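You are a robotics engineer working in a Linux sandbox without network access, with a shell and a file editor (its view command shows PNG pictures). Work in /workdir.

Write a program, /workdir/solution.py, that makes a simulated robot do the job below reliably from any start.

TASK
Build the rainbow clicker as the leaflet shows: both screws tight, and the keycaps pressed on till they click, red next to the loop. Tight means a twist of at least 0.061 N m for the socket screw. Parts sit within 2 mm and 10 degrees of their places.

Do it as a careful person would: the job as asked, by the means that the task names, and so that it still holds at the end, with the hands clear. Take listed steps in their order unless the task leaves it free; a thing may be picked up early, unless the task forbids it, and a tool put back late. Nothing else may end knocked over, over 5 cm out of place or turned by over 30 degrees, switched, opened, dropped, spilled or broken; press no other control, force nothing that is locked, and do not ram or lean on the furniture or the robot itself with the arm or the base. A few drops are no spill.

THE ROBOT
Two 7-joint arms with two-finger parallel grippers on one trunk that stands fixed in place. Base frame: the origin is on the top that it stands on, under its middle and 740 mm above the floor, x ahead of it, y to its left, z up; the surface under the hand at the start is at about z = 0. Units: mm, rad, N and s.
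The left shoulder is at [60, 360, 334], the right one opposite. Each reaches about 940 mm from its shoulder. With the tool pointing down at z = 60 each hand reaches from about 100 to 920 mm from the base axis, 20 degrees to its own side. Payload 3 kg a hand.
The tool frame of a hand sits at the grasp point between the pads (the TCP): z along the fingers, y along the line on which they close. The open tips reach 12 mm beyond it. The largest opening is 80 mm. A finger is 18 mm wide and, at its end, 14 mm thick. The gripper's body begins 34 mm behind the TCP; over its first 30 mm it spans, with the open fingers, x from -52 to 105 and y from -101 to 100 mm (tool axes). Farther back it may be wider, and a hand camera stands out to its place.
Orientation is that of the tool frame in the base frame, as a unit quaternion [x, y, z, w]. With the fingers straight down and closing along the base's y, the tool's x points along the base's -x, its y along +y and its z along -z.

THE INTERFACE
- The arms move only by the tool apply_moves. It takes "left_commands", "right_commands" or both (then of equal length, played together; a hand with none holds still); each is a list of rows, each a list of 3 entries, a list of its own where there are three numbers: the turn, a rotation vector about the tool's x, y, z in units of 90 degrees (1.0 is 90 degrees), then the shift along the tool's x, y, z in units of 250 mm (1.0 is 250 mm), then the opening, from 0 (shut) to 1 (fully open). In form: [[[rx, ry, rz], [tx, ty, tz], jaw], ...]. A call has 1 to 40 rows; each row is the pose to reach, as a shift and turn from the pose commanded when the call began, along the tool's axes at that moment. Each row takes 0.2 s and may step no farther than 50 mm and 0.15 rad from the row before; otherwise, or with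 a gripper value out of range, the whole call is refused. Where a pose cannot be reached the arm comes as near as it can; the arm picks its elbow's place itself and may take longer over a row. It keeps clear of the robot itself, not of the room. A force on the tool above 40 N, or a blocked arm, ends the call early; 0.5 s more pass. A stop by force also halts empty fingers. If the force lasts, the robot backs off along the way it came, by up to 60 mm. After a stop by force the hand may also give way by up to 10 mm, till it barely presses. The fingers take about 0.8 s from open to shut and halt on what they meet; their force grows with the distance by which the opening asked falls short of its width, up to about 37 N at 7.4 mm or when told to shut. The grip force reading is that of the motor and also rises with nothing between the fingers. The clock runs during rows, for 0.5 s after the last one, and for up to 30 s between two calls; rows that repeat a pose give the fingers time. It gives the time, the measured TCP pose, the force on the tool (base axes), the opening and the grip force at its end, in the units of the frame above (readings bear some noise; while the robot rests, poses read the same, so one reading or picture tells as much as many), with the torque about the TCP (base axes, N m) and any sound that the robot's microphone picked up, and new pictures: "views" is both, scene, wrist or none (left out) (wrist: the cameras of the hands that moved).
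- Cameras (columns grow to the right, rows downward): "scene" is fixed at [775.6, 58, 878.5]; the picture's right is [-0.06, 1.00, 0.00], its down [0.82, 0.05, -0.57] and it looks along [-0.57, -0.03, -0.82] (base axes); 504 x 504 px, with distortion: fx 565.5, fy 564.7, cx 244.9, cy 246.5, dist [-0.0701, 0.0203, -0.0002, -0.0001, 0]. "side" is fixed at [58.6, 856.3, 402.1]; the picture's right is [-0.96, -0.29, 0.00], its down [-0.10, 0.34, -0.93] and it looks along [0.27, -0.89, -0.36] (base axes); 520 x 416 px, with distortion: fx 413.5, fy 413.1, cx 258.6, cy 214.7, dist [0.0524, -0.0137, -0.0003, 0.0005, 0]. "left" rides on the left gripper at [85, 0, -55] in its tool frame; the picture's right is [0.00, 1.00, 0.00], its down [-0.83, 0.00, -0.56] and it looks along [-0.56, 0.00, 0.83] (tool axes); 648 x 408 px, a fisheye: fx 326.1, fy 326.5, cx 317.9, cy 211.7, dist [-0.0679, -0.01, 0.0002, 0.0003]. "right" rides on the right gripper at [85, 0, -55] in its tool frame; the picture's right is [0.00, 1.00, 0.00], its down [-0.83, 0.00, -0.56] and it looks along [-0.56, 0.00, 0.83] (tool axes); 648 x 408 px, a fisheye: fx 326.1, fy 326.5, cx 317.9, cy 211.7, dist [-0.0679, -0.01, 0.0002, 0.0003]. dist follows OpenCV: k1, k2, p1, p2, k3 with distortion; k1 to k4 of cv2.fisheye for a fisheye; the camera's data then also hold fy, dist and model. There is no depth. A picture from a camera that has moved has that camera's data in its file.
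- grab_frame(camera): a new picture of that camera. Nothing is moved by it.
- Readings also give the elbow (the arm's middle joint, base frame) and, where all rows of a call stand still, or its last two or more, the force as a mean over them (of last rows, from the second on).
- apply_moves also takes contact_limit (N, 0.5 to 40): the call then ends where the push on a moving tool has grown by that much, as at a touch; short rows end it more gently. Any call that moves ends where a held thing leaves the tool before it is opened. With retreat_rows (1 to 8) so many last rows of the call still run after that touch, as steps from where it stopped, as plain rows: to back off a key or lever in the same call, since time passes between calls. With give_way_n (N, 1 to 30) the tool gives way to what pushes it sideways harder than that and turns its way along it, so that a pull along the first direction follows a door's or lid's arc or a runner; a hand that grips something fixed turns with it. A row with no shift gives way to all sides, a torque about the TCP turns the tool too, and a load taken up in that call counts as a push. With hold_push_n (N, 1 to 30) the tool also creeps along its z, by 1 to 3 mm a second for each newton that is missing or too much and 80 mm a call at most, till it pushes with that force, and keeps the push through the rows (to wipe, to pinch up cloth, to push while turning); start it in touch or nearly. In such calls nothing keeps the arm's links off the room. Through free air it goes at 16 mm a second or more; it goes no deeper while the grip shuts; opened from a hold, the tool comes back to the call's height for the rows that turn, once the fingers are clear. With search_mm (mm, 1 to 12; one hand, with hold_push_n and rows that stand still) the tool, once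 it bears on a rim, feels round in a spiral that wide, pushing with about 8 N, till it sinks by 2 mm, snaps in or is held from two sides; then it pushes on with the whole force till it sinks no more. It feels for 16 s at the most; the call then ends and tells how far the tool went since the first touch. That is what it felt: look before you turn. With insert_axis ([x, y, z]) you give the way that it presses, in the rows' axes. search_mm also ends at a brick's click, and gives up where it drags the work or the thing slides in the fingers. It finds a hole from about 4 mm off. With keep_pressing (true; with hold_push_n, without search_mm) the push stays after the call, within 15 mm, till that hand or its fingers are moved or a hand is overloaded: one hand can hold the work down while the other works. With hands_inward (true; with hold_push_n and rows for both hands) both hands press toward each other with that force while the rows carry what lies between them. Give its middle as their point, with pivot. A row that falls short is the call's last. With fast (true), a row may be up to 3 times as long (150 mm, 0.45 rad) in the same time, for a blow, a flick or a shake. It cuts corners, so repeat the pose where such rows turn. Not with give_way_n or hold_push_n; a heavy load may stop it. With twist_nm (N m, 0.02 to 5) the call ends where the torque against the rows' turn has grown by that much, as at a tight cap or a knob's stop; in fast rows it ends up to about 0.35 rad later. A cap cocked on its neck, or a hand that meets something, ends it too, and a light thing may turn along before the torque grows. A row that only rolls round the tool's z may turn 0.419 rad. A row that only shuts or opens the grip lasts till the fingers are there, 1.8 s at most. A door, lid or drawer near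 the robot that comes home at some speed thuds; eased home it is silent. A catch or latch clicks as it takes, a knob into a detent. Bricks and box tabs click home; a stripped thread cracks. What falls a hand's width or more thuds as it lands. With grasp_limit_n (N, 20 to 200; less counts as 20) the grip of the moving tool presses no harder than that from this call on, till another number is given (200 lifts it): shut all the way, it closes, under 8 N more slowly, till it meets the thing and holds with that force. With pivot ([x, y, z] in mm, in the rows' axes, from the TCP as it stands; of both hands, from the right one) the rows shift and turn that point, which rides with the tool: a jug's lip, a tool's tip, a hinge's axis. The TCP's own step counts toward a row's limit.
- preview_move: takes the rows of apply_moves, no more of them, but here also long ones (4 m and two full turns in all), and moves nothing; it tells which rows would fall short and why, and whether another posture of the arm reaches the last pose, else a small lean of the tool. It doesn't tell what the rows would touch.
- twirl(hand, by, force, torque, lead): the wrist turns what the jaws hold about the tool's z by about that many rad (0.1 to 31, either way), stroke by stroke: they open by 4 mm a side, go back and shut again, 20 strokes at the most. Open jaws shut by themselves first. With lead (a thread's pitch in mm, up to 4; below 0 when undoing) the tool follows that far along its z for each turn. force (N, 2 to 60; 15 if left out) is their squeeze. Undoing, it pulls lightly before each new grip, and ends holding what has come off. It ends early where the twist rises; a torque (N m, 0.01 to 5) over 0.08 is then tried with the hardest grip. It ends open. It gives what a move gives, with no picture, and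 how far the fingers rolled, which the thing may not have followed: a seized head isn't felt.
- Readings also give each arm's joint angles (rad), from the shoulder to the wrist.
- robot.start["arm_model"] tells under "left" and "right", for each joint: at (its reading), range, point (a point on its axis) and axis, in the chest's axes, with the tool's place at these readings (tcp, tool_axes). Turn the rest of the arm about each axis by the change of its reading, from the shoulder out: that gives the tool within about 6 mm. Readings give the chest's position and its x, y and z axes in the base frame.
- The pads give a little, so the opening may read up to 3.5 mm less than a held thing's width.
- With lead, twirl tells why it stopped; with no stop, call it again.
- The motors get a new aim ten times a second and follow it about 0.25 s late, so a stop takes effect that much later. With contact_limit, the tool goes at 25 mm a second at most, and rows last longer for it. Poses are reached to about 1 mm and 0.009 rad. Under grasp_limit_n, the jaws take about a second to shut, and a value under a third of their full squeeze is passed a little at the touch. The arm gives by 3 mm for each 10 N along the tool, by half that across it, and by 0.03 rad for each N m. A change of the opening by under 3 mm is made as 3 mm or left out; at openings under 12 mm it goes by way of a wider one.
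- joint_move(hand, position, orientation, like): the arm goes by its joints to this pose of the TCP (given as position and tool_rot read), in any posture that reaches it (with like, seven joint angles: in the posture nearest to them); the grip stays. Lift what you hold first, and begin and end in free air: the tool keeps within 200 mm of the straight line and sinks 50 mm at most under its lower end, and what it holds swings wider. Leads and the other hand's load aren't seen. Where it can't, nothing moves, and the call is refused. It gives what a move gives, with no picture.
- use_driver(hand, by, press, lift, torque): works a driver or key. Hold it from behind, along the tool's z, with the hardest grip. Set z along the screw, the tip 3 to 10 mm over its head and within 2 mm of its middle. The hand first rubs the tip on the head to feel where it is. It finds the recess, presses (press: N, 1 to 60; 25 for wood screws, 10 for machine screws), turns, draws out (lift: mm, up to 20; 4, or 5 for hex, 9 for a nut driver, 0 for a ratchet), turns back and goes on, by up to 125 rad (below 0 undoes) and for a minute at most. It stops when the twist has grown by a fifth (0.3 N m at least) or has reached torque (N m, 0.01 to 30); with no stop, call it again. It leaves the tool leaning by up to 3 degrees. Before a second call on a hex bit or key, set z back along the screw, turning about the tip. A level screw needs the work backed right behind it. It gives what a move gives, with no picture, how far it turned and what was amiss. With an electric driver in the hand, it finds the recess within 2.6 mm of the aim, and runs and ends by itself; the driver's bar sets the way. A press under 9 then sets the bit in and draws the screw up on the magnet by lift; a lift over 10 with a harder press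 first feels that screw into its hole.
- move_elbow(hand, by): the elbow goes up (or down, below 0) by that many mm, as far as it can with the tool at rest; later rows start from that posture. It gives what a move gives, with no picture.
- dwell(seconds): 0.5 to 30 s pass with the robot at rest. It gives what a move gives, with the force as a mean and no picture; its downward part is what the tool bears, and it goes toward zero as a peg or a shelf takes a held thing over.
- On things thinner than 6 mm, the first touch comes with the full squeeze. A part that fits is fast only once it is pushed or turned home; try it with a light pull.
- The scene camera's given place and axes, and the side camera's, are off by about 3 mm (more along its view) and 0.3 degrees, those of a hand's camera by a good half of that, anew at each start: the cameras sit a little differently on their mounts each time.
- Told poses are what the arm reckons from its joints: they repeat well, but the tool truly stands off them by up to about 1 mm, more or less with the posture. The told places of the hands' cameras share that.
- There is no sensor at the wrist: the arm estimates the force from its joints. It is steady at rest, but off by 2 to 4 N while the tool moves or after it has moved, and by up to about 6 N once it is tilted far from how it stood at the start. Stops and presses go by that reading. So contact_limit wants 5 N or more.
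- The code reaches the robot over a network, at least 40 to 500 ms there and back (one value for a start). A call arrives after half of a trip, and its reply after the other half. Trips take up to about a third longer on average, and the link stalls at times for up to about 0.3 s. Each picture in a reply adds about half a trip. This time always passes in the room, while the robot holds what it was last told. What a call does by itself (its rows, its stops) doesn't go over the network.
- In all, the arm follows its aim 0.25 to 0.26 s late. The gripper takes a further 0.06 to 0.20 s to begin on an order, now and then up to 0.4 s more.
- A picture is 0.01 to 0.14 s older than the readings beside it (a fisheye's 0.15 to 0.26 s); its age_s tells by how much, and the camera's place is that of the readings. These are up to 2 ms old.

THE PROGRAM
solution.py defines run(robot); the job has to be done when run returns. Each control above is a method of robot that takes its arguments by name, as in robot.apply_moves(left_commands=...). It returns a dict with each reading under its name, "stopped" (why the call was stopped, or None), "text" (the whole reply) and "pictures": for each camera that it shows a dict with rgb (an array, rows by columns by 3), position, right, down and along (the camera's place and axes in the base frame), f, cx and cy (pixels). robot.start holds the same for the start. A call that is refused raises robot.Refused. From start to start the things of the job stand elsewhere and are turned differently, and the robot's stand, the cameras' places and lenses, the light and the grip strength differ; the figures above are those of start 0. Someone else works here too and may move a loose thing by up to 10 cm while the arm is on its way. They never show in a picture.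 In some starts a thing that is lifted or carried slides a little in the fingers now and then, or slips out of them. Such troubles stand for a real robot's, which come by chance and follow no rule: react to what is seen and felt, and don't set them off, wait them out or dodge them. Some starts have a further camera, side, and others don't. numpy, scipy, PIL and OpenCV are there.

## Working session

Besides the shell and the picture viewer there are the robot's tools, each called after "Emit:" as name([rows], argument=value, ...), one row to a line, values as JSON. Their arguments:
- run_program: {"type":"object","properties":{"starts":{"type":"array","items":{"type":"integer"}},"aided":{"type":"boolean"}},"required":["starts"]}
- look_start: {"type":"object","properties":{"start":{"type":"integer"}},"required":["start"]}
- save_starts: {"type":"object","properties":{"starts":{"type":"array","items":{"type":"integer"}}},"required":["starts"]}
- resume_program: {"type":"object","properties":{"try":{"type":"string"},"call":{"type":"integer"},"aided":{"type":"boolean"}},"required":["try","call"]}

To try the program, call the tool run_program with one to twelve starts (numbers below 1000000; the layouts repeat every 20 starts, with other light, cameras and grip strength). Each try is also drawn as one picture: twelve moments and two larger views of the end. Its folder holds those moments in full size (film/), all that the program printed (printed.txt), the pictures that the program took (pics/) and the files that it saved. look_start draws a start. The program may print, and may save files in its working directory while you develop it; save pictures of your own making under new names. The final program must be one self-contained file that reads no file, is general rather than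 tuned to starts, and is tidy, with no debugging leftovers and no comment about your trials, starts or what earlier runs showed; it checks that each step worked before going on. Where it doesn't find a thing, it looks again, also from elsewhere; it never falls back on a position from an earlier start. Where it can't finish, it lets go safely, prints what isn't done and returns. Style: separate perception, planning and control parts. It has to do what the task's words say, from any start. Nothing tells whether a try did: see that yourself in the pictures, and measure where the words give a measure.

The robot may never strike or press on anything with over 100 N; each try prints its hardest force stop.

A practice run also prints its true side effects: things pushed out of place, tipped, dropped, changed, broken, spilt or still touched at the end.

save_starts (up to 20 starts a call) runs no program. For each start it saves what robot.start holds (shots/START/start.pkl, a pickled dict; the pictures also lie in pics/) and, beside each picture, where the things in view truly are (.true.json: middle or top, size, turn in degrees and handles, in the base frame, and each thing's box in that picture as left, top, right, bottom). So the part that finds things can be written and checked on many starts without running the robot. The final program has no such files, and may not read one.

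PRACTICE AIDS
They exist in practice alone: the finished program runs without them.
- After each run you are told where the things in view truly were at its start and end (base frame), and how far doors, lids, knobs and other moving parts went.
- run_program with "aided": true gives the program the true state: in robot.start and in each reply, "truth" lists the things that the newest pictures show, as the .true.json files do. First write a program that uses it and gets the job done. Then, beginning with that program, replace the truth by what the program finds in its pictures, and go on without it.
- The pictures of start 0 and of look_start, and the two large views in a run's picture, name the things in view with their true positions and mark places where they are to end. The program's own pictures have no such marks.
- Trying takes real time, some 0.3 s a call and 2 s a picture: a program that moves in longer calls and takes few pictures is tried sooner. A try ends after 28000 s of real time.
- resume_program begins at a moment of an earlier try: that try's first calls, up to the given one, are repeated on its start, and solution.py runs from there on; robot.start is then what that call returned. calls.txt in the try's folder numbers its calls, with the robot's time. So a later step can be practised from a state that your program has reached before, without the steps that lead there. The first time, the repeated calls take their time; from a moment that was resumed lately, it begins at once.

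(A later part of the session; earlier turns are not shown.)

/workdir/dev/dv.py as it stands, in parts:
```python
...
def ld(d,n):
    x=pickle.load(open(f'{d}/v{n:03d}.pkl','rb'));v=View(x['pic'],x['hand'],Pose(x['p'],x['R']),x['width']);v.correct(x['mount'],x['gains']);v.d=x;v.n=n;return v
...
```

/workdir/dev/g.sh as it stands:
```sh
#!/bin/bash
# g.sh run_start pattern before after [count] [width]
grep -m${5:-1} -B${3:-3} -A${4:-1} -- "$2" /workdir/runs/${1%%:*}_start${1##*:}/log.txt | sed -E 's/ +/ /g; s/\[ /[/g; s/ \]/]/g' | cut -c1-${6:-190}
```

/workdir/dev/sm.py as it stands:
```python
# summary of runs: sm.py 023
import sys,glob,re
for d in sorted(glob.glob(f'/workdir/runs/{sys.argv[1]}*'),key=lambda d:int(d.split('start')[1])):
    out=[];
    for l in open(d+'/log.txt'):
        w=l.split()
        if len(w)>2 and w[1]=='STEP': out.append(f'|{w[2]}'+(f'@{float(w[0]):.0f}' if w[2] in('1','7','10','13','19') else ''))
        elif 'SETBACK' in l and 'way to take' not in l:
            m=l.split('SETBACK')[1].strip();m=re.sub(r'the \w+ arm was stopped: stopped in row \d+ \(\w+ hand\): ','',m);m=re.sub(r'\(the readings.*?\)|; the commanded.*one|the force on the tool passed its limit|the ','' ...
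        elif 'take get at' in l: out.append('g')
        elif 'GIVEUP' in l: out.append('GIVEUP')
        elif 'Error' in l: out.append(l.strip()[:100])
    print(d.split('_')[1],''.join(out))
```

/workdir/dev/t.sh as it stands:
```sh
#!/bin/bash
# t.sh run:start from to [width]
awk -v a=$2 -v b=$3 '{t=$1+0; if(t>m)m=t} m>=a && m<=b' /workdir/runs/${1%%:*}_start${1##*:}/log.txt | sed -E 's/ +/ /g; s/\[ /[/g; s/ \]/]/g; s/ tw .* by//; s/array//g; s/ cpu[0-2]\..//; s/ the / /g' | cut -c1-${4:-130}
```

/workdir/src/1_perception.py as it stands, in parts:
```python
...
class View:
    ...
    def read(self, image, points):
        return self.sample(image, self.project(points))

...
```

```bash
cd /workdir; rm -rf /tmp/src_055; cp -r src /tmp/src_055; python dev/sm.py 055 | cut -c1-1100
```

```text
start182 |0|0|1@106|2|3|4|5|6|7@409|8g|9g|10@673|11|12|13@1073g|14g|15|16|17g|18|19@1538|20
start183 |0|0|1@110|2|3|4|5|6|7@446|8gg|9|10@726|11|12|13@1181|14g|15|16g|17g|18g|19@1746|20
start186 |0|0|1@108[switch has slid in fingers v21]|2[held thing left tool v29]|3|4|5g[fingers do not get down to switch v60][force on tool changed by as much as was asked; commanded pose now lies on row's line, as far along as tool got v68]+++gg|6gg|7@1408|8|9g|10@1626|11[found no way to reach holder v170]g|12|13@2169|14g|15[held thing left tool v200]|16|17g|18|19@2689|20
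start188 |0|0|1@97|2|3|4|5|6|7@417|8g|9[right arm fell short v73]g|10@988|11|12|13@1335|14g|15|16|17g|18g|19@1774|20
start192 |0|0gg|1@379|2|3|4|5|6|7@785|8|9g[screw is no longer where it was v138]g+g[force on tool changed by as much as was asked; commanded pose now lies on row's line, as far along as tool got v182]g+GIVEUP|10@1808|11GIVEUPValueError: not enough values to unpack (expected 1, got 0)|12|13@2002|14|15|16|17|18|19@2298|20
start193 |0|0g|1@411|2|3|4|5|6g|7@860|8|9g|10@1121|11[left arm fell short v113][case is not where it was v116]+++++++++++GIVEUP|12|13@1958|14g[orange keycap is no longer where it was v201]|15[case is not where it was v212]++|16|17|18|19@2670|20
start194 |0|0|1@114|2[held thing left tool v25]|3[switch has slid in fingers v30]|4|5|6|7@517|8|9g|10@768|11|12|13@1189|14g[orange keycap does not click v102]+++[orange keycap does not sit in its place v125]+++++++GIVEUP|15|16|17g[found no way to lay blue keycap down v176]|18|19@2529|20
start195 |0|0|1@102|2|3|4|5|6|7@472|8g|9g[screw does not sit in its place v78][force on tool changed by as much as was asked; commanded pose now lies on row's line, as far along as tool got v89]g|10@905|11|12|13@1249|14|15|16|17|18|19@1541|20
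start196 |0|0|1@108|2|3|4|5ggg|6|7@624[held thing left tool v63]+[cannot find case v74]++GIVEUP|8[cannot find case v89]++GIVEUP|9[cannot find case v104]++GIVEUP
start197 |0|0|1@96|2|3|4|5g|6|7@466|8g|9g|10@690|11|12|13@1055|14|15|16|17|18|19@1396|20
start198 |0|0|1@103|2|3|4|5|6g|7@508|8|9g|10@730[held thing left tool v83]g[key misses screw v101]|11[held thing left tool v103][found no way to get at screwdriver v114]+++[cannot get at screwdriver v114]++++++++++++++++++++++++++++++GIVEUP|12[found no way to get at screwdriver v142]+++[cannot get at screwdriver v142]++++++++++++++++++++++++++++++GIVEUP|13@1984|14[right arm was stopped: stopped (right hand): held thing left tool v162]gg|15[yellow keycap has slid in fingers v177]|16g|17|18[case is not where it was v201]|19@2594[found no way to get at screwdriver v208]+++[cannot get at screwdriver v208]++++++++++++++++++++++++++++++GIVEUP
start199 |0|0|1@113|2|3|4|5|6|7@478|8g|9g|10@762|11|12|13@1146g|14g|15|16g|17g|18|19@1737|20
```

```bash
cd /workdir && dev/t.sh 055:194 150 330 230; echo; dev/t.sh 055:196 620 800 230
```

```text
 154.2 grip 13.0 [0.4 -1.1 0.7] 26.5
 166.0 POSTURE right True [-1.08 -0.5 2.13 2.28 0.69 0.7 -2.55] [1.26 0.03 0. 2.67 0. 0.44 -0.36] [0.94 0.03 0.31 2.67 -0.01 0.45 -0.35]
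 166.0 change True 10s
 167.5 take bring switch to its place right c-8 [188.09 39.9 36.7] y-87.2 t179.9 [1. 0.2 0.2 2.6 -0.2 0.3 -0.2]
 168.5 fit_hold v21 d [-0.37 -0.53 0.] [-0. 0. -0.] ag0.55 es0.72 TRUE [-0.1 -0. 0.1] y93.0 t0
 168.5 fit_case v21 [0.13 -0.06 0.] ag0.50 es0.95
 176.8 press 5.4 went 5.6 to 31.42 [-0.6 -1.9 0.6] 13.0
 179.0 press 1.8 went 0.7 to 30.72 [0.3 -1.2 2.8] 13.0
 182.9 sits v22 d [0.14 0.4 0.] [0. -0. -0.3] ag0.55 es0.79 
 182.9 STEP 2 build_in switch real 236
 186.9 take see switch right c2 [147.55 61. 55.03] y180.0 t165.0 [1. 0.3 0.3 2.5 0.4 0.4 0.9]
 194.8 take see switch right c3 [114. 86. 62.08] y90.0 t180.0 [0.7 0.4 0.7 2.5 -0.7 0.4 -2.8]
 195.8 fit switch [23, 24] [112.25 106.83 -1.92] y-3.0 t0.0 s0.69 True TRUE [-0.2 0.2 -0.4] y-3.0 t0
 200.0 take take switch right c21 [112.25 106.83 17.48] y87.0 t180.0 [0.8 0.5 0.6 2.4 -0.7 0.4 -2.7]
 201.0 pick v25 d [0.19 0.01 0.] [0. 0. -0.7] ag0.82 es0.72 TRUE [-0.3 -0. -0.4] y-3.0 t0
 210.3 grip 13.0 [0.1 -1.5 -0.2] 26.8
 214.1 STOP right held thing left tool None [-0.5 -1.8 -0.1] 0.0
 214.1 SETBACK right arm was stopped: stopped in row 7 (right hand): held thing left tool; commanded pose is now measured one v25
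 215.1 grip 0.0 [-0.5 -1.7 -0.4] 19.9
 224.0 take see switch right c0 [234.11 13.79 69.05] y180.0 t150.0 [0.6 0.3 0.4 2.5 0.5 0.7 0.6]
 225.0 sits v26 d [-0.62 0.13 -0.] [-0. 0. -1.3] ag0.33 es0.36 
 225.0 STEP 3 build_in switch real 283
 228.3 take see switch right c2 [127.56 67.81 55.03] y-150.0 t165.0 [0.9 0.4 0.4 2.5 0.1 0.5 0.7]
 236.0 take see switch right c5 [121. 70. 62.08] y90.0 t180.0 [1. 0.3 0.4 2.6 -0.4 0.3 -3.]
 237.1 fit switch [27, 28] [75.29 91.33 -1.92] y53.2 t0.0 s0.60 True TRUE [-0.3 -0.3 -0.4] y-127.0 t0
 247.9 POSTURE right False [1.19 0.06 -0.25 2.23 -0. 0.26 -2.53] [1.54 0.36 0. 2.53 0. 0.25 -2.53] [1.42 0.28 -0.04 2.46 -0.04 0.25 -2.5]
 247.9 change False 11s
 250.9 take take switch right c47 [75.29 91.33 18.68] y53.2 t168.0 [1.5 0.4 0.1 2.4 0.2 0.5 -2.7]
 251.9 pick v29 d [-0.24 -0.11 0.] [0. -0. 0.] ag0.58 es0.75 TRUE [-0.2 -0.1 -0.4] y-127.0 t0
 261.1 grip 13.0 [0.9 -1.4 0.9] 27.3
 265.9 take bring switch to its place right c-7 [190.54 -12.16 37.7] y92.8 t167.8 [1.4 0.2 -0.2 2.7 -0.1 0.5 -3.4]
 266.9 fit_hold v30 d [-0.23 -0.09 -0.] [-0. 0. -0.] ag0.11 es0.20 TRUE [-0.2 0.9 -1.8] y-87.0 t0
 266.9 SETBACK switch has slid in fingers v30
 268.2 grip 12.7 [1.1 -0.5 1.2] 26.8
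 274.4 take lay switch down right c16 [345.35 -104.39 27.65] y60.0 t165.0 [1.1 0.3 -0.3 2.6 0. 0.6 -3.4]
 279.2 press 4 went 1.7 to 22.62 [0.4 -1.7 3.9] 12.7
 283.2 grip 0.0 [-0.4 -0.5 -0.8] 21.1
 287.8 take see switch right c0 [344.89 -59.71 55.03] y-90.0 t150.0 [1.5 0.5 -0.6 2.4 -0.1 0.8 -0.6]
 292.0 take see switch right c25 [339.81 -59.53 75.7] y-0.0 t165.0 [0.9 0.2 -0.1 2.5 0.4 0.6 -2.7]
 293.0 fit switch [31, 32] [344.71 -105.11 6.08] y60.6 t0.0 s0.66 True TRUE [0.3 0.1 -0.4] y-120.0 t0
 295.4 take take switch right c3 [344.71 -105.11 25.48] y-29.4 t180.0 [1.1 0.2 -0.3 2.7 0.4 0.2 -2.2]
 296.4 pick v33 d [-0.03 -0.04 0.] [0. -0. -0.8] ag0.64 es0.78 TRUE [0.3 0.1 -0.4] y-120.0 t0
 305.5 grip 13.0 [-1.9 -1.3 -0.4] 27.2
 309.8 take bring switch to its place right c-7 [190.56 -12.51 36.2] y-87.2 t179.8 [1.8 0.2 -0.5 2.8 0.4 0.2 -0.7]
 310.9 fit_hold v34 d [-0.34 -0.36 0.] [-0. -0. 0.] ag0.52 es0.65 TRUE [0.5 -0.3 0.2] y-177.0 t1
 310.9 fit_case v34 [0.08 0.29 -0.22] ag0.92 es0.93
 319.5 press 5.4 went 5.4 to 31.12 [-3.3 -1. 1.2] 13.0
 321.7 press 2.0 went 0.8 to 30.32 [-1.3 -1.6 2.7] 13.0
 325.8 sits v35 d [0.21 0.33 0.] [0. -0. -0.9] ag0.72 es0.72 
 325.8 STEP 4 build_in switch real 375
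 329.3 take see switch right c2 [328.44 115.81 55.03] y-30.0 t165.0 [1.6 0.6 -0.5 2.2 -0. 0.5 -1.4]

 620.2 press 2.71 went 1.5 to 30.38 [0.5 -1.4 4.2] 12.8
 623.8 sits v60 d [-0.79 -0.2 0.] [0. 0. -0.8] ag0.66 es0.84 
 623.8 STEP 7 build_in top plate real 672
 625.7 take see top plate left c0 [345.77 2.39 50.45] y90.0 t150.0 [0.4 0.6 0.6 2.2 -0.7 1.1 -0.1]
 630.2 take see top plate left c25 [363.87 5.7 71.12] y30.0 t165.0 [-0.3 0.6 1. 2.4 -0.6 0.5 -1.5]
 633.6 take take top plate left c7 [345.99 46.88 22.31] y90.6 t180.0 [0.3 0.4 0.4 2.6 -0.6 0.3 -0.3]
 634.6 pick v63 d [0.05 0.05 0.] [-0. -0. -0.] ag0.79 es0.95 TRUE [-0.4 1.1 -0.8] y-89.0 t0
 640.4 grip 37.4 [0.8 -2.2 2.9] 31.2
 641.8 STOP left held thing left tool None [1.6 -1.9 0.3] 16.4
 641.8 SETBACK left arm was stopped: stopped in row 2 (left hand): held thing left tool; commanded pose is now measured one v63
 642.7 grip 0.0 [1.7 -1.7 0.2] 21.9
 655.3 fit_case v66 [0.01 -0.34 0.04] ag0.67 es0.77
 663.9 take see top plate left c0 [390.52 46.87 42.19] y180.0 t150.0 [0.2 0.5 0.4 2.2 0.1 0.9 0.5]
 671.1 take see top plate left c25 [382.13 73.77 62.86] y-60.0 t165.0 [-0.3 0.6 1. 2.4 -0.9 0.9 -2.8]
 672.0 fit top plate [67, 68] [347.14 47.63 16.67] y-88.9 t0.7 s0.60 True TRUE [-0.2 0.4 -1.7] y-89.0 t0
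 675.7 take take top plate left c7 [347.07 47.67 23.17] y-88.9 t179.3 [-0.4 0.6 1. 2.5 -1.2 0.6 -3.]
 676.6 pick v69 d [0.14 -0.21 -0.] [0. 0. 0.2] ag0.74 es0.89 TRUE [0.5 1.5 -1.7] y-89.0 t0
 681.8 grip 37.3 [0.8 -3. 1.4] 31.9
 683.1 elbow [-0.34 0.65 0.98 2.51 -1.23 0.56 -3.] [0.25 0.37 0.45 2.59 -0.68 0.26 -3.35]
 686.9 STOP left held thing left tool None [0.9 -2.2 1.3] 26.6
 686.9 SETBACK left arm was stopped: stopped in row 6 (left hand): held thing left tool; commanded pose is now measured one v69
 687.8 grip 0.0 [1. -2.1 1.1] 21.6
 703.3 fit_case v72 None None
 717.2 fit_case v74 None None
 717.2 SETBACK cannot find case v74
 760.0 fit_case v77 None None
 774.3 fit_case v79 None None
 774.3 SETBACK cannot find case v79
```

```bash
cd /workdir; cat dev/off.py; cat dev/fv.py; python dev/fv.py 055 2 1.3 194:26 196:70 196:71 196:72
```

```text
exec(open('/workdir/dev/dv.py').read())
sys.path.insert(0,'/workdir/dev')
from census import census
def chains(s=0):
    st=pickle.load(open(f'/workdir/shots/{s}/start.pkl','rb'))
    chest=Pose(st["chest position"],turn(turn_vector(np.transpose(st["chest axes"]))))
    return {h:Chain(st["arm_model"][h],chest) for h in HANDS}
KINDS={k.name:k for k in [SWITCH,SCREW,TOP_PLATE,DRIVER]+CAPS}
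def dec(x):
    if isinstance(x,tuple) and x[0]=='K': return KINDS[x[1]]
    if isinstance(x,tuple) and x[0]=='O': o=object.__new__(globals()[x[1]]); vars(o).update({k:dec(v) for k,v in x[2].items()}); return o
    return [dec(v) for v in x] if isinstance(x,list) else x
def P(p): return f"{p.p.round()} y{p.yaw/DEG:.0f} t{p.tilt/DEG:.0f}" if p else None
def synth(s):
    T=census()[s];by=lambda n:[t for t in T if n in t['name']]
    d=by('top plate')[0];kit=Pose([*d['centre'][:2],d['centre'][2]+3],leaning(d['yaw']*DEG))@Pose(-PLATE_REST);tb=kit.p[2]-8
    L=by('leaflet');lf=Pose([*kit([0,270,0])[:2],tb],leaning(0,LEAFLET_LEAN))
    if L:
        R=leaning(wrap(L[0]['yaw']*DEG,np.pi/2),LEAFLET_LEAN);lf=Pose(np.array(L[0]['centre'])-R[:,2]*152,R)
    cl=[Box(Pose([*t['centre'][:2],0]),(-90,-90,tb),(90,90,70),3) for t in by('shirt')][:2]
    w=World(kit,lf,cl);w.parts=[Part(TOP_PLATE,kit@Pose(PLATE_REST),measured=True,flat=True),Part(DRIVER,w.holder,measured=True,flat=True)]
    for nm,ks in(('key switch',[SWITCH]*6),('socket screw',[SCREW]*2),('keycap',CAPS)):
        for t,k in zip(by(nm),ks):
            c=np.array(t['centre']);mid=UP*(k.corners[:,2].max()/2);best=[]
            for h in np.arange(0,360,90 if t['tilt'] in(0,80,100,123,92) else 15):
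                R=leaning((t['yaw']+h)*DEG,t['tilt']*DEG,-h*DEG);p=Pose(c-R@mid,R)
                best.append((min(0,Boxes(w.floors+w.fixtures).gap(Boxes(k.boxes(BASE)),p)+1.5),-h,p))
            p=max(best,key=lambda b:b[:2])[2];flat=min(abs(t['tilt']-r) for r in k.rests)<2
            if flat: p=k.standing(p,w.floor(c))
            w.parts.append(Part(k,p,1,True,flat))
    return w,Handling(Planner(chains(s),w))
def world(d,n):
    t=ld(d,n).d['t'];S=max((pickle.load(open(f,'rb')) for f in glob.glob(d+'/s*.pkl')),key=lambda s:(s['t']<=t)*s['t']);w=dec(S['world'])
    w.first_kit=w.kit;w.move_kit(w.kit);b=w.scenery[-1];w.sheet=Box(b.pose,-b.half,b.half,-4);w.cloths=w.scenery[:-1];return w
# usage: fv.py run cols scale [crop=x0,y0,x1,y1] n n n   (n or run:n)
exec(open('dev/dv.py').read())
a=sys.argv[1:];run,cols,sc=a[0],int(a[1]),float(a[2]);a=a[3:];box=(0,0,648,408)
if a[0].startswith('crop='): box=tuple(map(int,a[0][5:].split(',')));a=a[1:]
ims=[]
for x in a:
    d,n=x.split(':') if ':' in x else ('',x); d='runs/'+run+(f'_start{d}' if d else '');n=int(n);v=ld(d,n);F=[]
    try:
        f=open(d+'/fits.pkl','rb')
        while 1: F.append(pickle.load(f))
    except (EOFError,FileNotFoundError): pass
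    im=v.rgb[box[1]:box[3],box[0]:box[2]];im=im*min(2.5,215/np.percentile(im,97))
    im=np.clip(cv2.resize(im,None,fx=sc,fy=sc,interpolation=cv2.INTER_CUBIC),0,255).astype(np.uint8)
    for m,fr,so,ma,pi,p,R in F:
        if m==n:
            sh=Shape();sh.solids,sh.marks,sh.pitch=so,ma,pi;P=Pose(p,R)
            for _,_,px,_ in sh.lines(v,P,sh.hulls(v,P)):
                for q in px: cv2.circle(im,tuple(np.int32(np.round((q-box[:2]+.5)*sc-.5))),int(sc>1.5),(255,255,0) if 'case' in fr else (255,0,255),-1)
    cv2.putText(im,x,(2,14),0,.5,(255,0,0));ims.append(im)
mont(ims,cols)
```

View /workdir/pics/a.png

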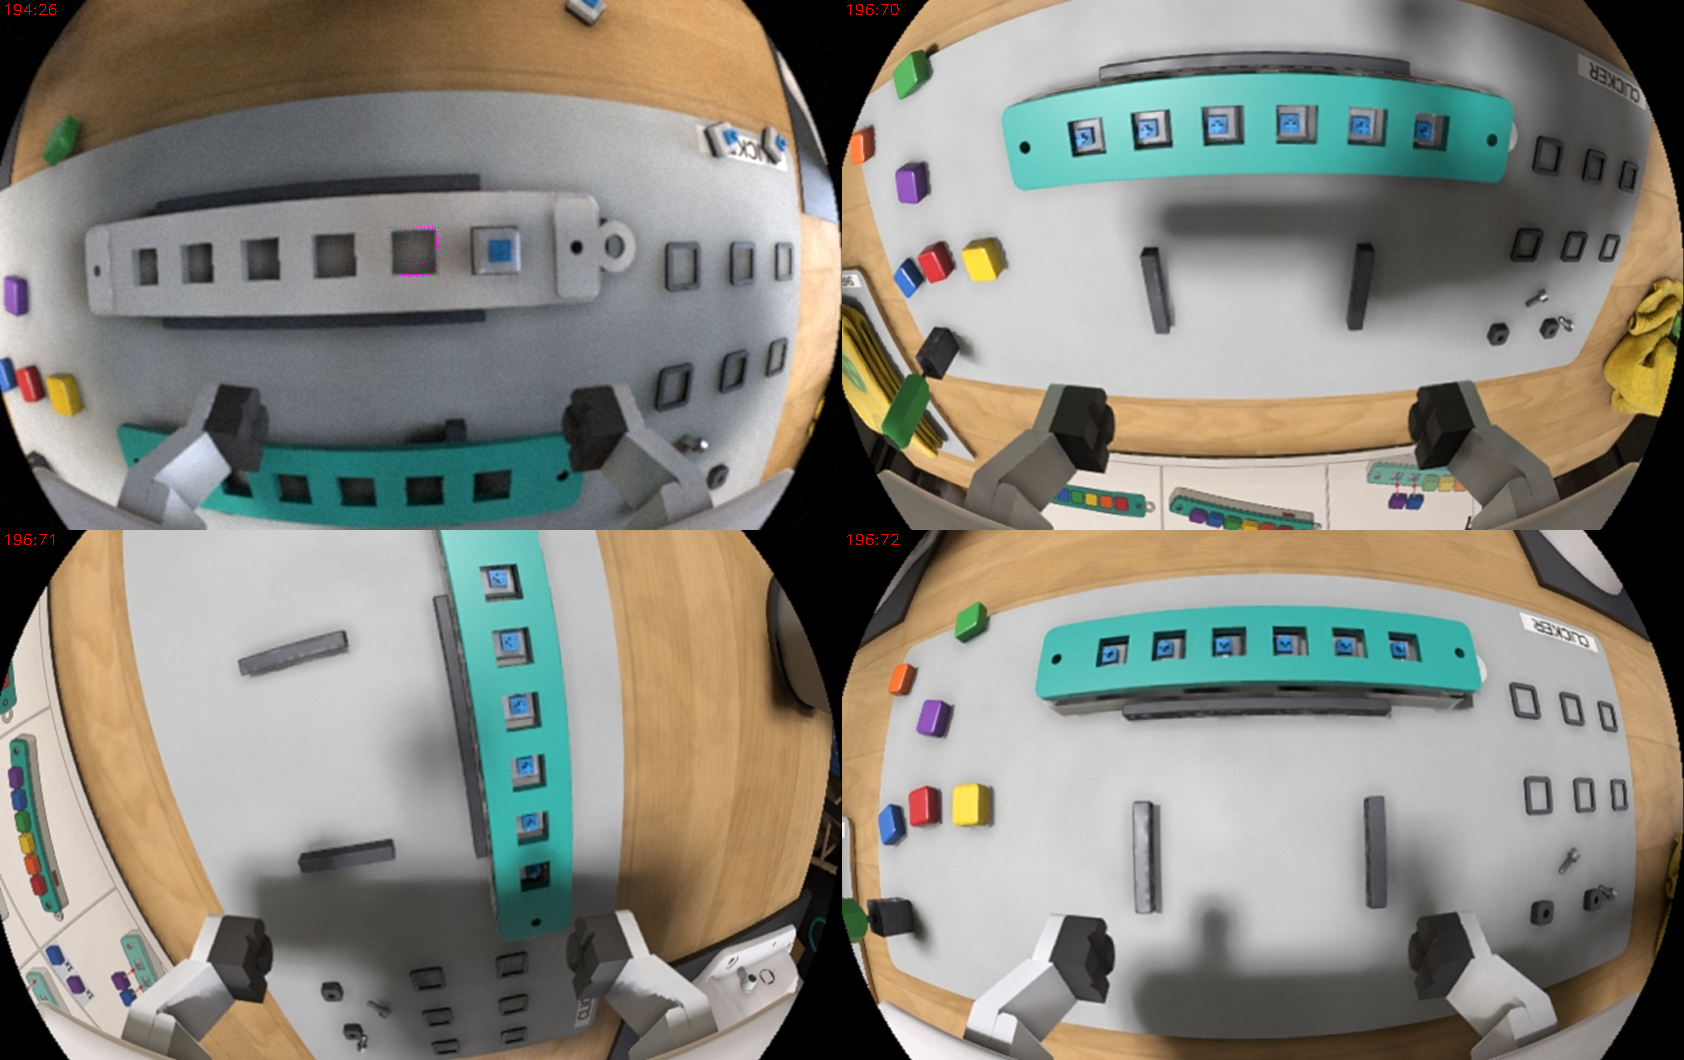

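```bash
cd /workdir && dev/g.sh 055:193 "STEP 11" 0 34 1 210; python dev/fv.py 055 2 1.3 193:114 193:115 193:116 193:119
```

```text
1340.0 STEP 11 tighten 94.0 real 1424
1359.2 take reach the holder right c-9 [416.12 -424.45 86.01] y89.3 t179.2 [0.4 -0.2 -0.6 2.8 -0.2 0.5 1.6] cpu0.1
1360.2 fit_driver v108 (array([0., 0., 0.]), array([0., 0., 0.]), 'TRUE [-0. -0.7 0.5] y-91.0 t0')
1360.2 stow v108 d [-0.47 0.17 -0.] [0. -0. -0.8] ag0.38 es0.89 
1364.3 press 5.69 went 5.7 to 118.37 [1. 0.5 0.8] 23.4
1367.7 press 24.99 went 24.6 to 93.77 [0. -0.2 -1.] 23.4
1371.3 press 12 went 10.6 to 83.17 [0.1 -1.8 5.5] 23.4
1377.2 take see the screwdriver right c3 [415.95 -444.08 131.62] y90.0 t180.0 [0.4 -0.1 -0.7 2.8 -0.2 0.4 1.5] cpu0.1
1381.3 take see the screwdriver right c3 [433.27 -414.08 131.62] y-150.0 t180.0 [0.7 -0.1 -0.9 2.8 -0.2 0.4 -0.5] cpu0.1
1382.3 fit_standing_driver v110 d [-0.68 -0.23 0.] [-0. -0. 0.9] ag0.70 es0.67 TRUE [-0.4 -0.5 -0.3] y-91.0 t0
1382.3 fit_standing_driver v110 d [5.93 -2.9 -0.41] [-3.4 -0.4 1.3] ag0.53 es0.33 TRUE [-5.4 -0.5 -1.1] y-91.0 t0
1382.3 fit_standing_driver v110 d [4.7 5.48 -0.21] [-0.3 -4. -7.5] ag0.52 es0.32 TRUE [-3.7 -4.4 -1.3] y-91.0 t0
1382.3 fit_standing_driver v110 d [1.11 3.41 -0.23] [0.1 -1.8 0.4] ag0.43 es0.28 TRUE [3.2 -5.9 -1.] y-91.0 t0
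1382.3 fit_standing_driver v110 d [-5.04 3.76 -0.71] [3.3 -0.4 -2.8] ag0.51 es0.35 TRUE [4.8 -0.1 -0.8] y-91.0 t0
1382.3 fit_standing_driver v110 d [-9.49 -3.72 -1.08] [4.1 4.2 7.4] ag0.57 es0.41 TRUE [0.9 3. -0.6] y-91.0 t0
1382.3 fit_standing_driver v110 d [0.67 -4.72 -0.04] [-1.4 1.9 -3.7] ag0.52 es0.30 TRUE [-2.9 4.9 -1.3] y-91.0 t0
1394.2 take take the screwdriver left c94 [416.42 -423.53 86.62] y90.2 t160.0 [0.9 1.3 0.5 0.7 -0.3 0.9 -0.4] cpu0.1
1395.2 fit_standing_driver v111 d [-0.27 0.04 0.] [-0. 0. -1.4] ag0.71 es0.61 TRUE [-0.4 -0.2 -0.3] y-91.0 t0
1395.2 fit_standing_driver v111 d [-4.98 5.33 -0.8] [-2.5 -2.7 -2.3] ag0.51 es0.33 TRUE [-5.9 2.6 -0.6] y-91.0 t0
1395.2 fit_standing_driver v111 d [-10.62 -1.29 1.38] [2.9 -8.8 -20.5] ag0.47 es0.20 TRUE [-5.1 -5.2 -2.9] y-91.0 t0
1395.2 fit_standing_driver v111 d [-10.43 1.89 0.81] [-2.9 -7.7 23.2] ag0.45 es0.24 TRUE [4.2 -4.5 -2.4] y-91.0 t0
1395.2 fit_standing_driver v111 d [-6.76 -5.14 -0.58] [2.4 -3.7 2.6] ag0.46 es0.27 TRUE [5.2 3. -0.7] y-91.0 t0
1395.2 fit_standing_driver v111 d [-1.6 2.05 -1.19] [-1.9 1. 9.5] ag0.53 es0.22 TRUE [4.3 9.4 0.2] y-91.0 t0
1395.2 fit_standing_driver v111 d [8.5 4.5 -1.17] [-2.7 4.8 -4.3] ag0.63 es0.37 TRUE [-2.2 3.2 -0.5] y-91.0 t0
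1405.2 grip 23.4 [2.3 1. -0.1] 34.6
1411.7 take bring the screwdriver to its place left c43 [282.9 -280.66 112.09] y-99.0 t159.6 [0.7 0.6 0.5 2. -0.4 0.3 -0.1] cpu0.9
1412.7 fit_driver v112 (array([0.28, 0.35, 0.]), array([-0.2, 0.2, 0.]), 'TRUE [-0.6 -1. -0.1] y-90.0 t0')
1412.7 fit_case v112 [-0.51 0.51 -0.4] ag0.41 es0.88
1417.3 press 6.5 went 6.9 to 111.57 [1.4 2.2 0.9] 23.4
1420.2 press 6.5 went 2.6 to 108.97 [1.8 0.9 2.3] 23.4
1423.5 fit_case v113 [0.62 0.06 0.07] ag0.50 es0.89
1423.5 tip [30.33 -0.35 80.13] -> [29.86 -0.25 80.1]
1432.4 spin [94.2 -0.6 15.7] 10.8 -> [94.5 0.2 13.6] [3. 2. 8.] tw 0.03 0.12 by 3.22 
1445.7 spin [94.3 -0.3 15.4] 9.7 -> [94. -0.2 13.4] [3. 1. 6.] tw -0.06 0.11 by 3.16 
1460.4 spin [94.2 -0.2 13.1] 6.4 -> [94.9 -0.1 12.9] [0. -2. 5.] tw -0.02 0.06 by 3.29 
```

View /workdir/pics/a.png

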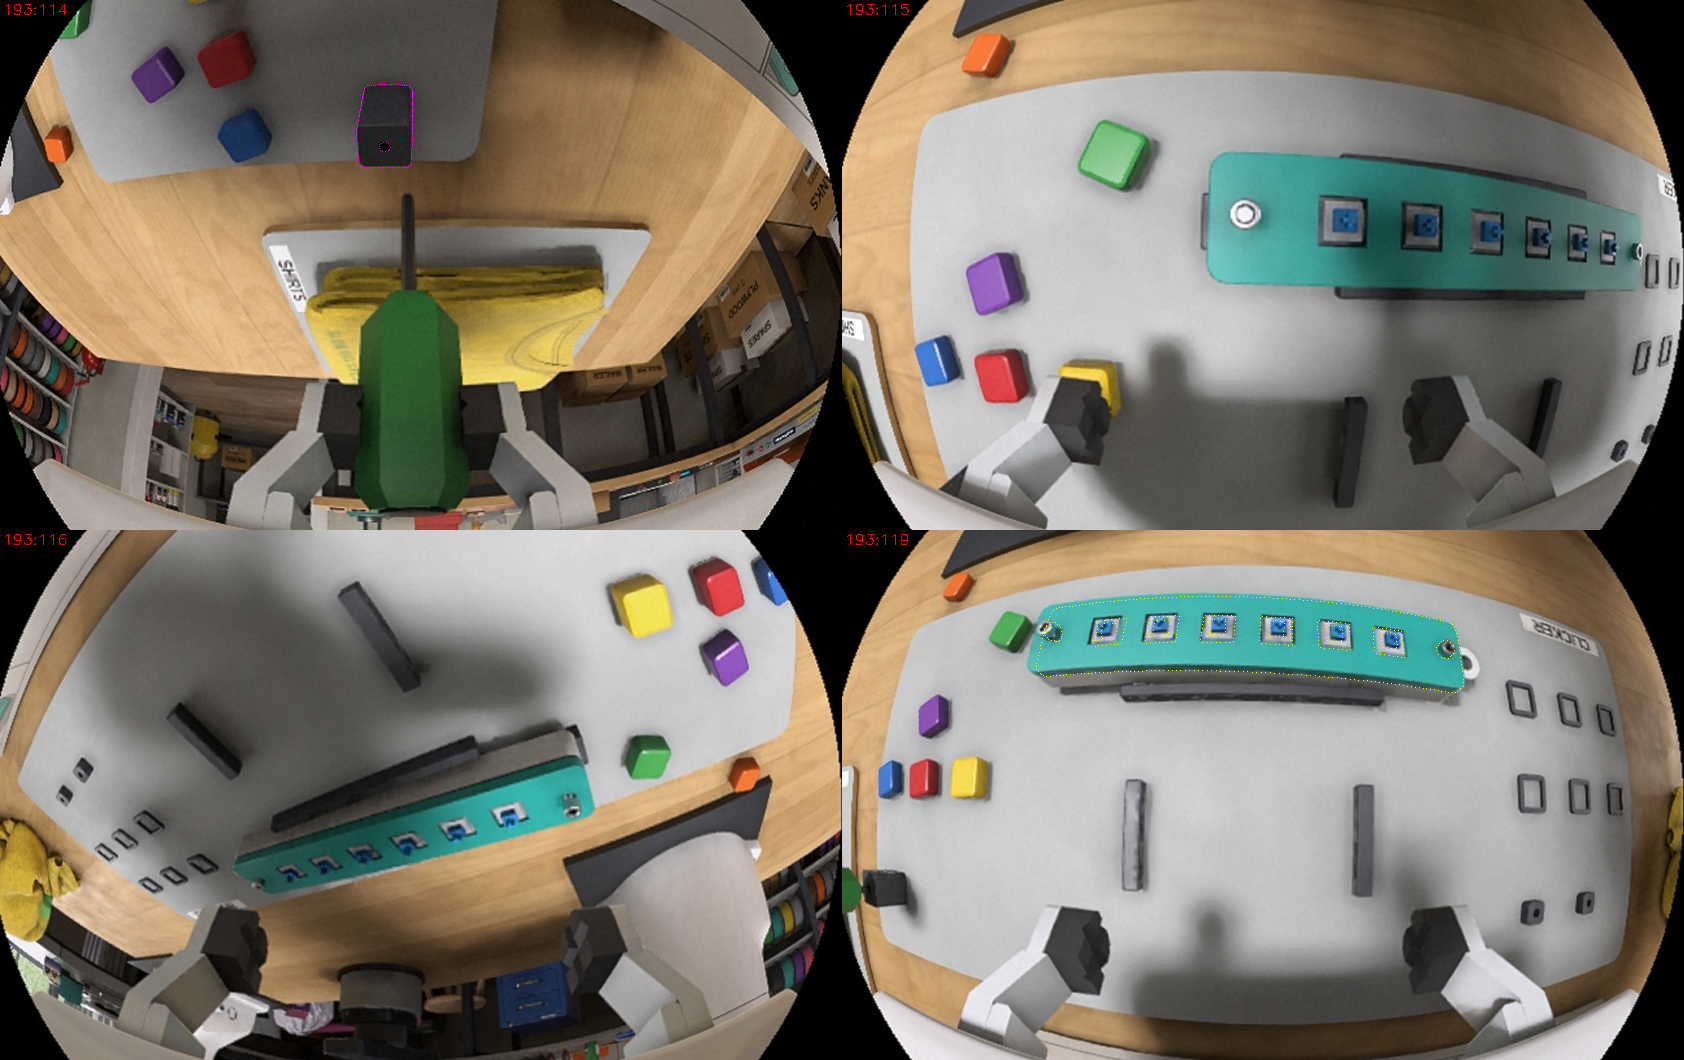

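```bash
cd /workdir && dev/t.sh 055:193 1455 1600 230; echo; dev/g.sh 055:193 "STEP 13" 0 40 1 170 | grep -E "fit_case|press|click|SETB|STEP"; python - <<'E'
exec(open('/workdir/dev/off.py').read())
for n in (113,115,116,119,196,200,205,212,215,220):
    try:
        v=ld('runs/055_start193',n)
        print(n,v.d['t'],[ (t['name'],t['centre'],t['yaw'],t['tilt']) for t in v.d.get('truth',[]) if t['name'] in('top plate','clicker case','socket screw')])
    except Exception as e: print(n,e)
E
```

```text
1460.4 spin [94.2 -0.2 13.1] 6.4 -> [94.9 -0.1 12.9] [0. -2. 5.] 3.29 
1463.4 SETBACK left arm fell short v113
1464.4 grip 23.4 [4.4 0.3 2.] 35.2
1465.6 elbow [0.44 1.49 1.52 1.38 -1.47 1.76 -3.64] [0.44 1.49 1.52 1.38 -1.47 1.76 -3.64]
1485.0 change True 19s
1487.9 take reach holder left c-9 [416.12 -424.37 87.11] y89.3 t159.7 [1.1 1.2 0.1 0.7 0.1 0.9 -0.5]
1488.9 fit_driver v114 (([0., 0., 0.]), ([0., 0., 0.]), 'TRUE [-0.9 -1.9 0.3] y-91.0 t3')
1488.9 stow v114 d [-0.08 -0.15 -0.] [-0. -0. -2.1] ag0.33 es0.83 
1496.9 press 4.49 went 3.8 to 120.17 [2.9 -0.1 0.9] 23.4
1499.7 STOP left force on tool changed by as much as was asked None [1. 0.9 2.7] 23.4
1499.7 press 25.69 went 1.1 to 119.07 [1. 0.9 2.7] 23.4
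1507.7 press 6.19 went 6.4 to 119.27 [1.1 0.9 1.9] 23.4
1510.4 STOP left force on tool changed by as much as was asked None [3.1 0.9 1.8] 23.4
1510.4 press 24.79 went 1.1 to 118.17 [3.1 0.9 1.8] 23.4
1519.4 press 5.69 went 5.7 to 119.47 [3. 2.2 -0.6] 23.4
1522.1 STOP left force on tool changed by as much as was asked None [2.8 3.2 0.] 23.4
1522.1 press 24.99 went 0.4 to 119.07 [2.8 3.2 0.] 23.4
1530.3 press 5.09 went 4.7 to 119.87 [-0.1 2.6 1.1] 23.4
1533.1 STOP left force on tool changed by as much as was asked None [3. 0.5 2.9] 23.4
1533.1 press 25.39 went 1.3 to 118.57 [3. 0.5 2.9] 23.4
1539.2 press 5.59 went 5.4 to 119.67 [1.8 2.7 1.9] 23.4
1542.7 press 25.19 went 25.2 to 94.47 [3. 1.9 1.5] 23.4
1546.2 press 12 went 9.8 to 84.67 [2.6 3.2 1.8] 23.4
1561.5 take see screw right c0 [327.7 -281.03 64.95] y180.0 t150.0 [-0.2 0.1 0.4 2.7 0.1 0.8 0.2]
1567.8 take see screw right c41 [341.59 -242.18 121.39] y-30.0 t165.0 [-0.1 -0.2 0.5 2.9 0.5 0.7 -2.7]
1568.8 fit_case v116 None None
1568.8 SETBACK case is not where it was v116
1583.1 fit_case v119 [3.5 -8.06 -2.27] ag0.48 es0.40
1591.6 take see screw right c1 [324.06 -284.23 52.07] y180.0 t135.0 [-1.9 -0.6 2.2 2.5 0.6 1.2 -0.3]
1596.8 take see screw right c28 [208.02 -201.49 82.01] y-90.0 t120.0 [-1.1 -0.4 2.3 2.7 -0.1 1.2 -0.4]
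1598.5 fit_case v121 [-3.23 1.08 0.89] ag0.34 es0.45
1598.5 SETBACK case is not where it was v121

1957.7 STEP 13 fit_cap red keycap real 2106
1970.6 SETBACK found no way to take the red keycap v186
2044.4 fit_case v194 [-1.67 1.25 0.98] ag0.42 es0.46
2052.7 press 5.5 went 2.7 to 44.37 [1.5 -1.4 4.1] 21.3
2064.6 click True at 43.67
2068.8 STEP 14 fit_cap orange keycap real 2210
2078.9 SETBACK found no way to take the orange keycap v197
2109.3 press 4 went 3.6 to 18.67 [0.5 -0.5 1.1] 21.1
113 1422.2 [('top plate', [284.0, -188.0, 22.0], -91.0, 0), ('socket screw', [286.0, -94.0, 21.0], -67.0, 0), ('socket screw', [282.0, -281.0, 26.0], -11.0, 0)]
115 1562.5 [('top plate', [279.0, -191.0, 27.0], -92.0, 3), ('socket screw', [282.0, -96.0, 22.0], -68.0, 3), ('socket screw', [275.0, -284.0, 35.0], 138.0, 3)]
116 1568.8 [('top plate', [279.0, -191.0, 27.0], -92.0, 3), ('socket screw', [282.0, -96.0, 22.0], -68.0, 3), ('socket screw', [275.0, -284.0, 35.0], 138.0, 3)]
119 1583.1 [('top plate', [279.0, -191.0, 27.0], -92.0, 3), ('socket screw', [282.0, -96.0, 22.0], -68.0, 3), ('socket screw', [275.0, -284.0, 35.0], 138.0, 3)]
196 2075.6 [('top plate', [279.0, -190.0, 27.0], -92.0, 3), ('socket screw', [281.0, -96.0, 22.0], -67.0, 3), ('socket screw', [276.0, -283.0, 35.0], 138.0, 3)]
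200 2120.3 [('top plate', [279.0, -190.0, 27.0], -92.0, 3), ('socket screw', [281.0, -96.0, 22.0], -67.0, 3), ('socket screw', [276.0, -283.0, 35.0], 138.0, 3)]
205 2158.6 [('top plate', [279.0, -190.0, 27.0], -92.0, 3), ('socket screw', [281.0, -96.0, 22.0], -67.0, 3), ('socket screw', [276.0, -283.0, 35.0], 138.0, 3)]
212 2260.0 [('top plate', [279.0, -191.0, 27.0], -92.0, 3), ('socket screw', [282.0, -97.0, 22.0], -67.0, 3), ('socket screw', [276.0, -285.0, 35.0], 138.0, 3), ('clicker case', [279.0, -184.0, 15.0], -92.0, 3)]
215 2290.9 [('top plate', [279.0, -191.0, 27.0], -92.0, 3), ('socket screw', [282.0, -97.0, 22.0], -67.0, 3), ('socket screw', [276.0, -285.0, 35.0], 138.0, 3)]
220 2355.3 [('top plate', [279.0, -191.0, 27.0], -92.0, 3), ('socket screw', [282.0, -97.0, 22.0], -67.0, 3), ('socket screw', [276.0, -285.0, 35.0], 138.0, 3)]
```

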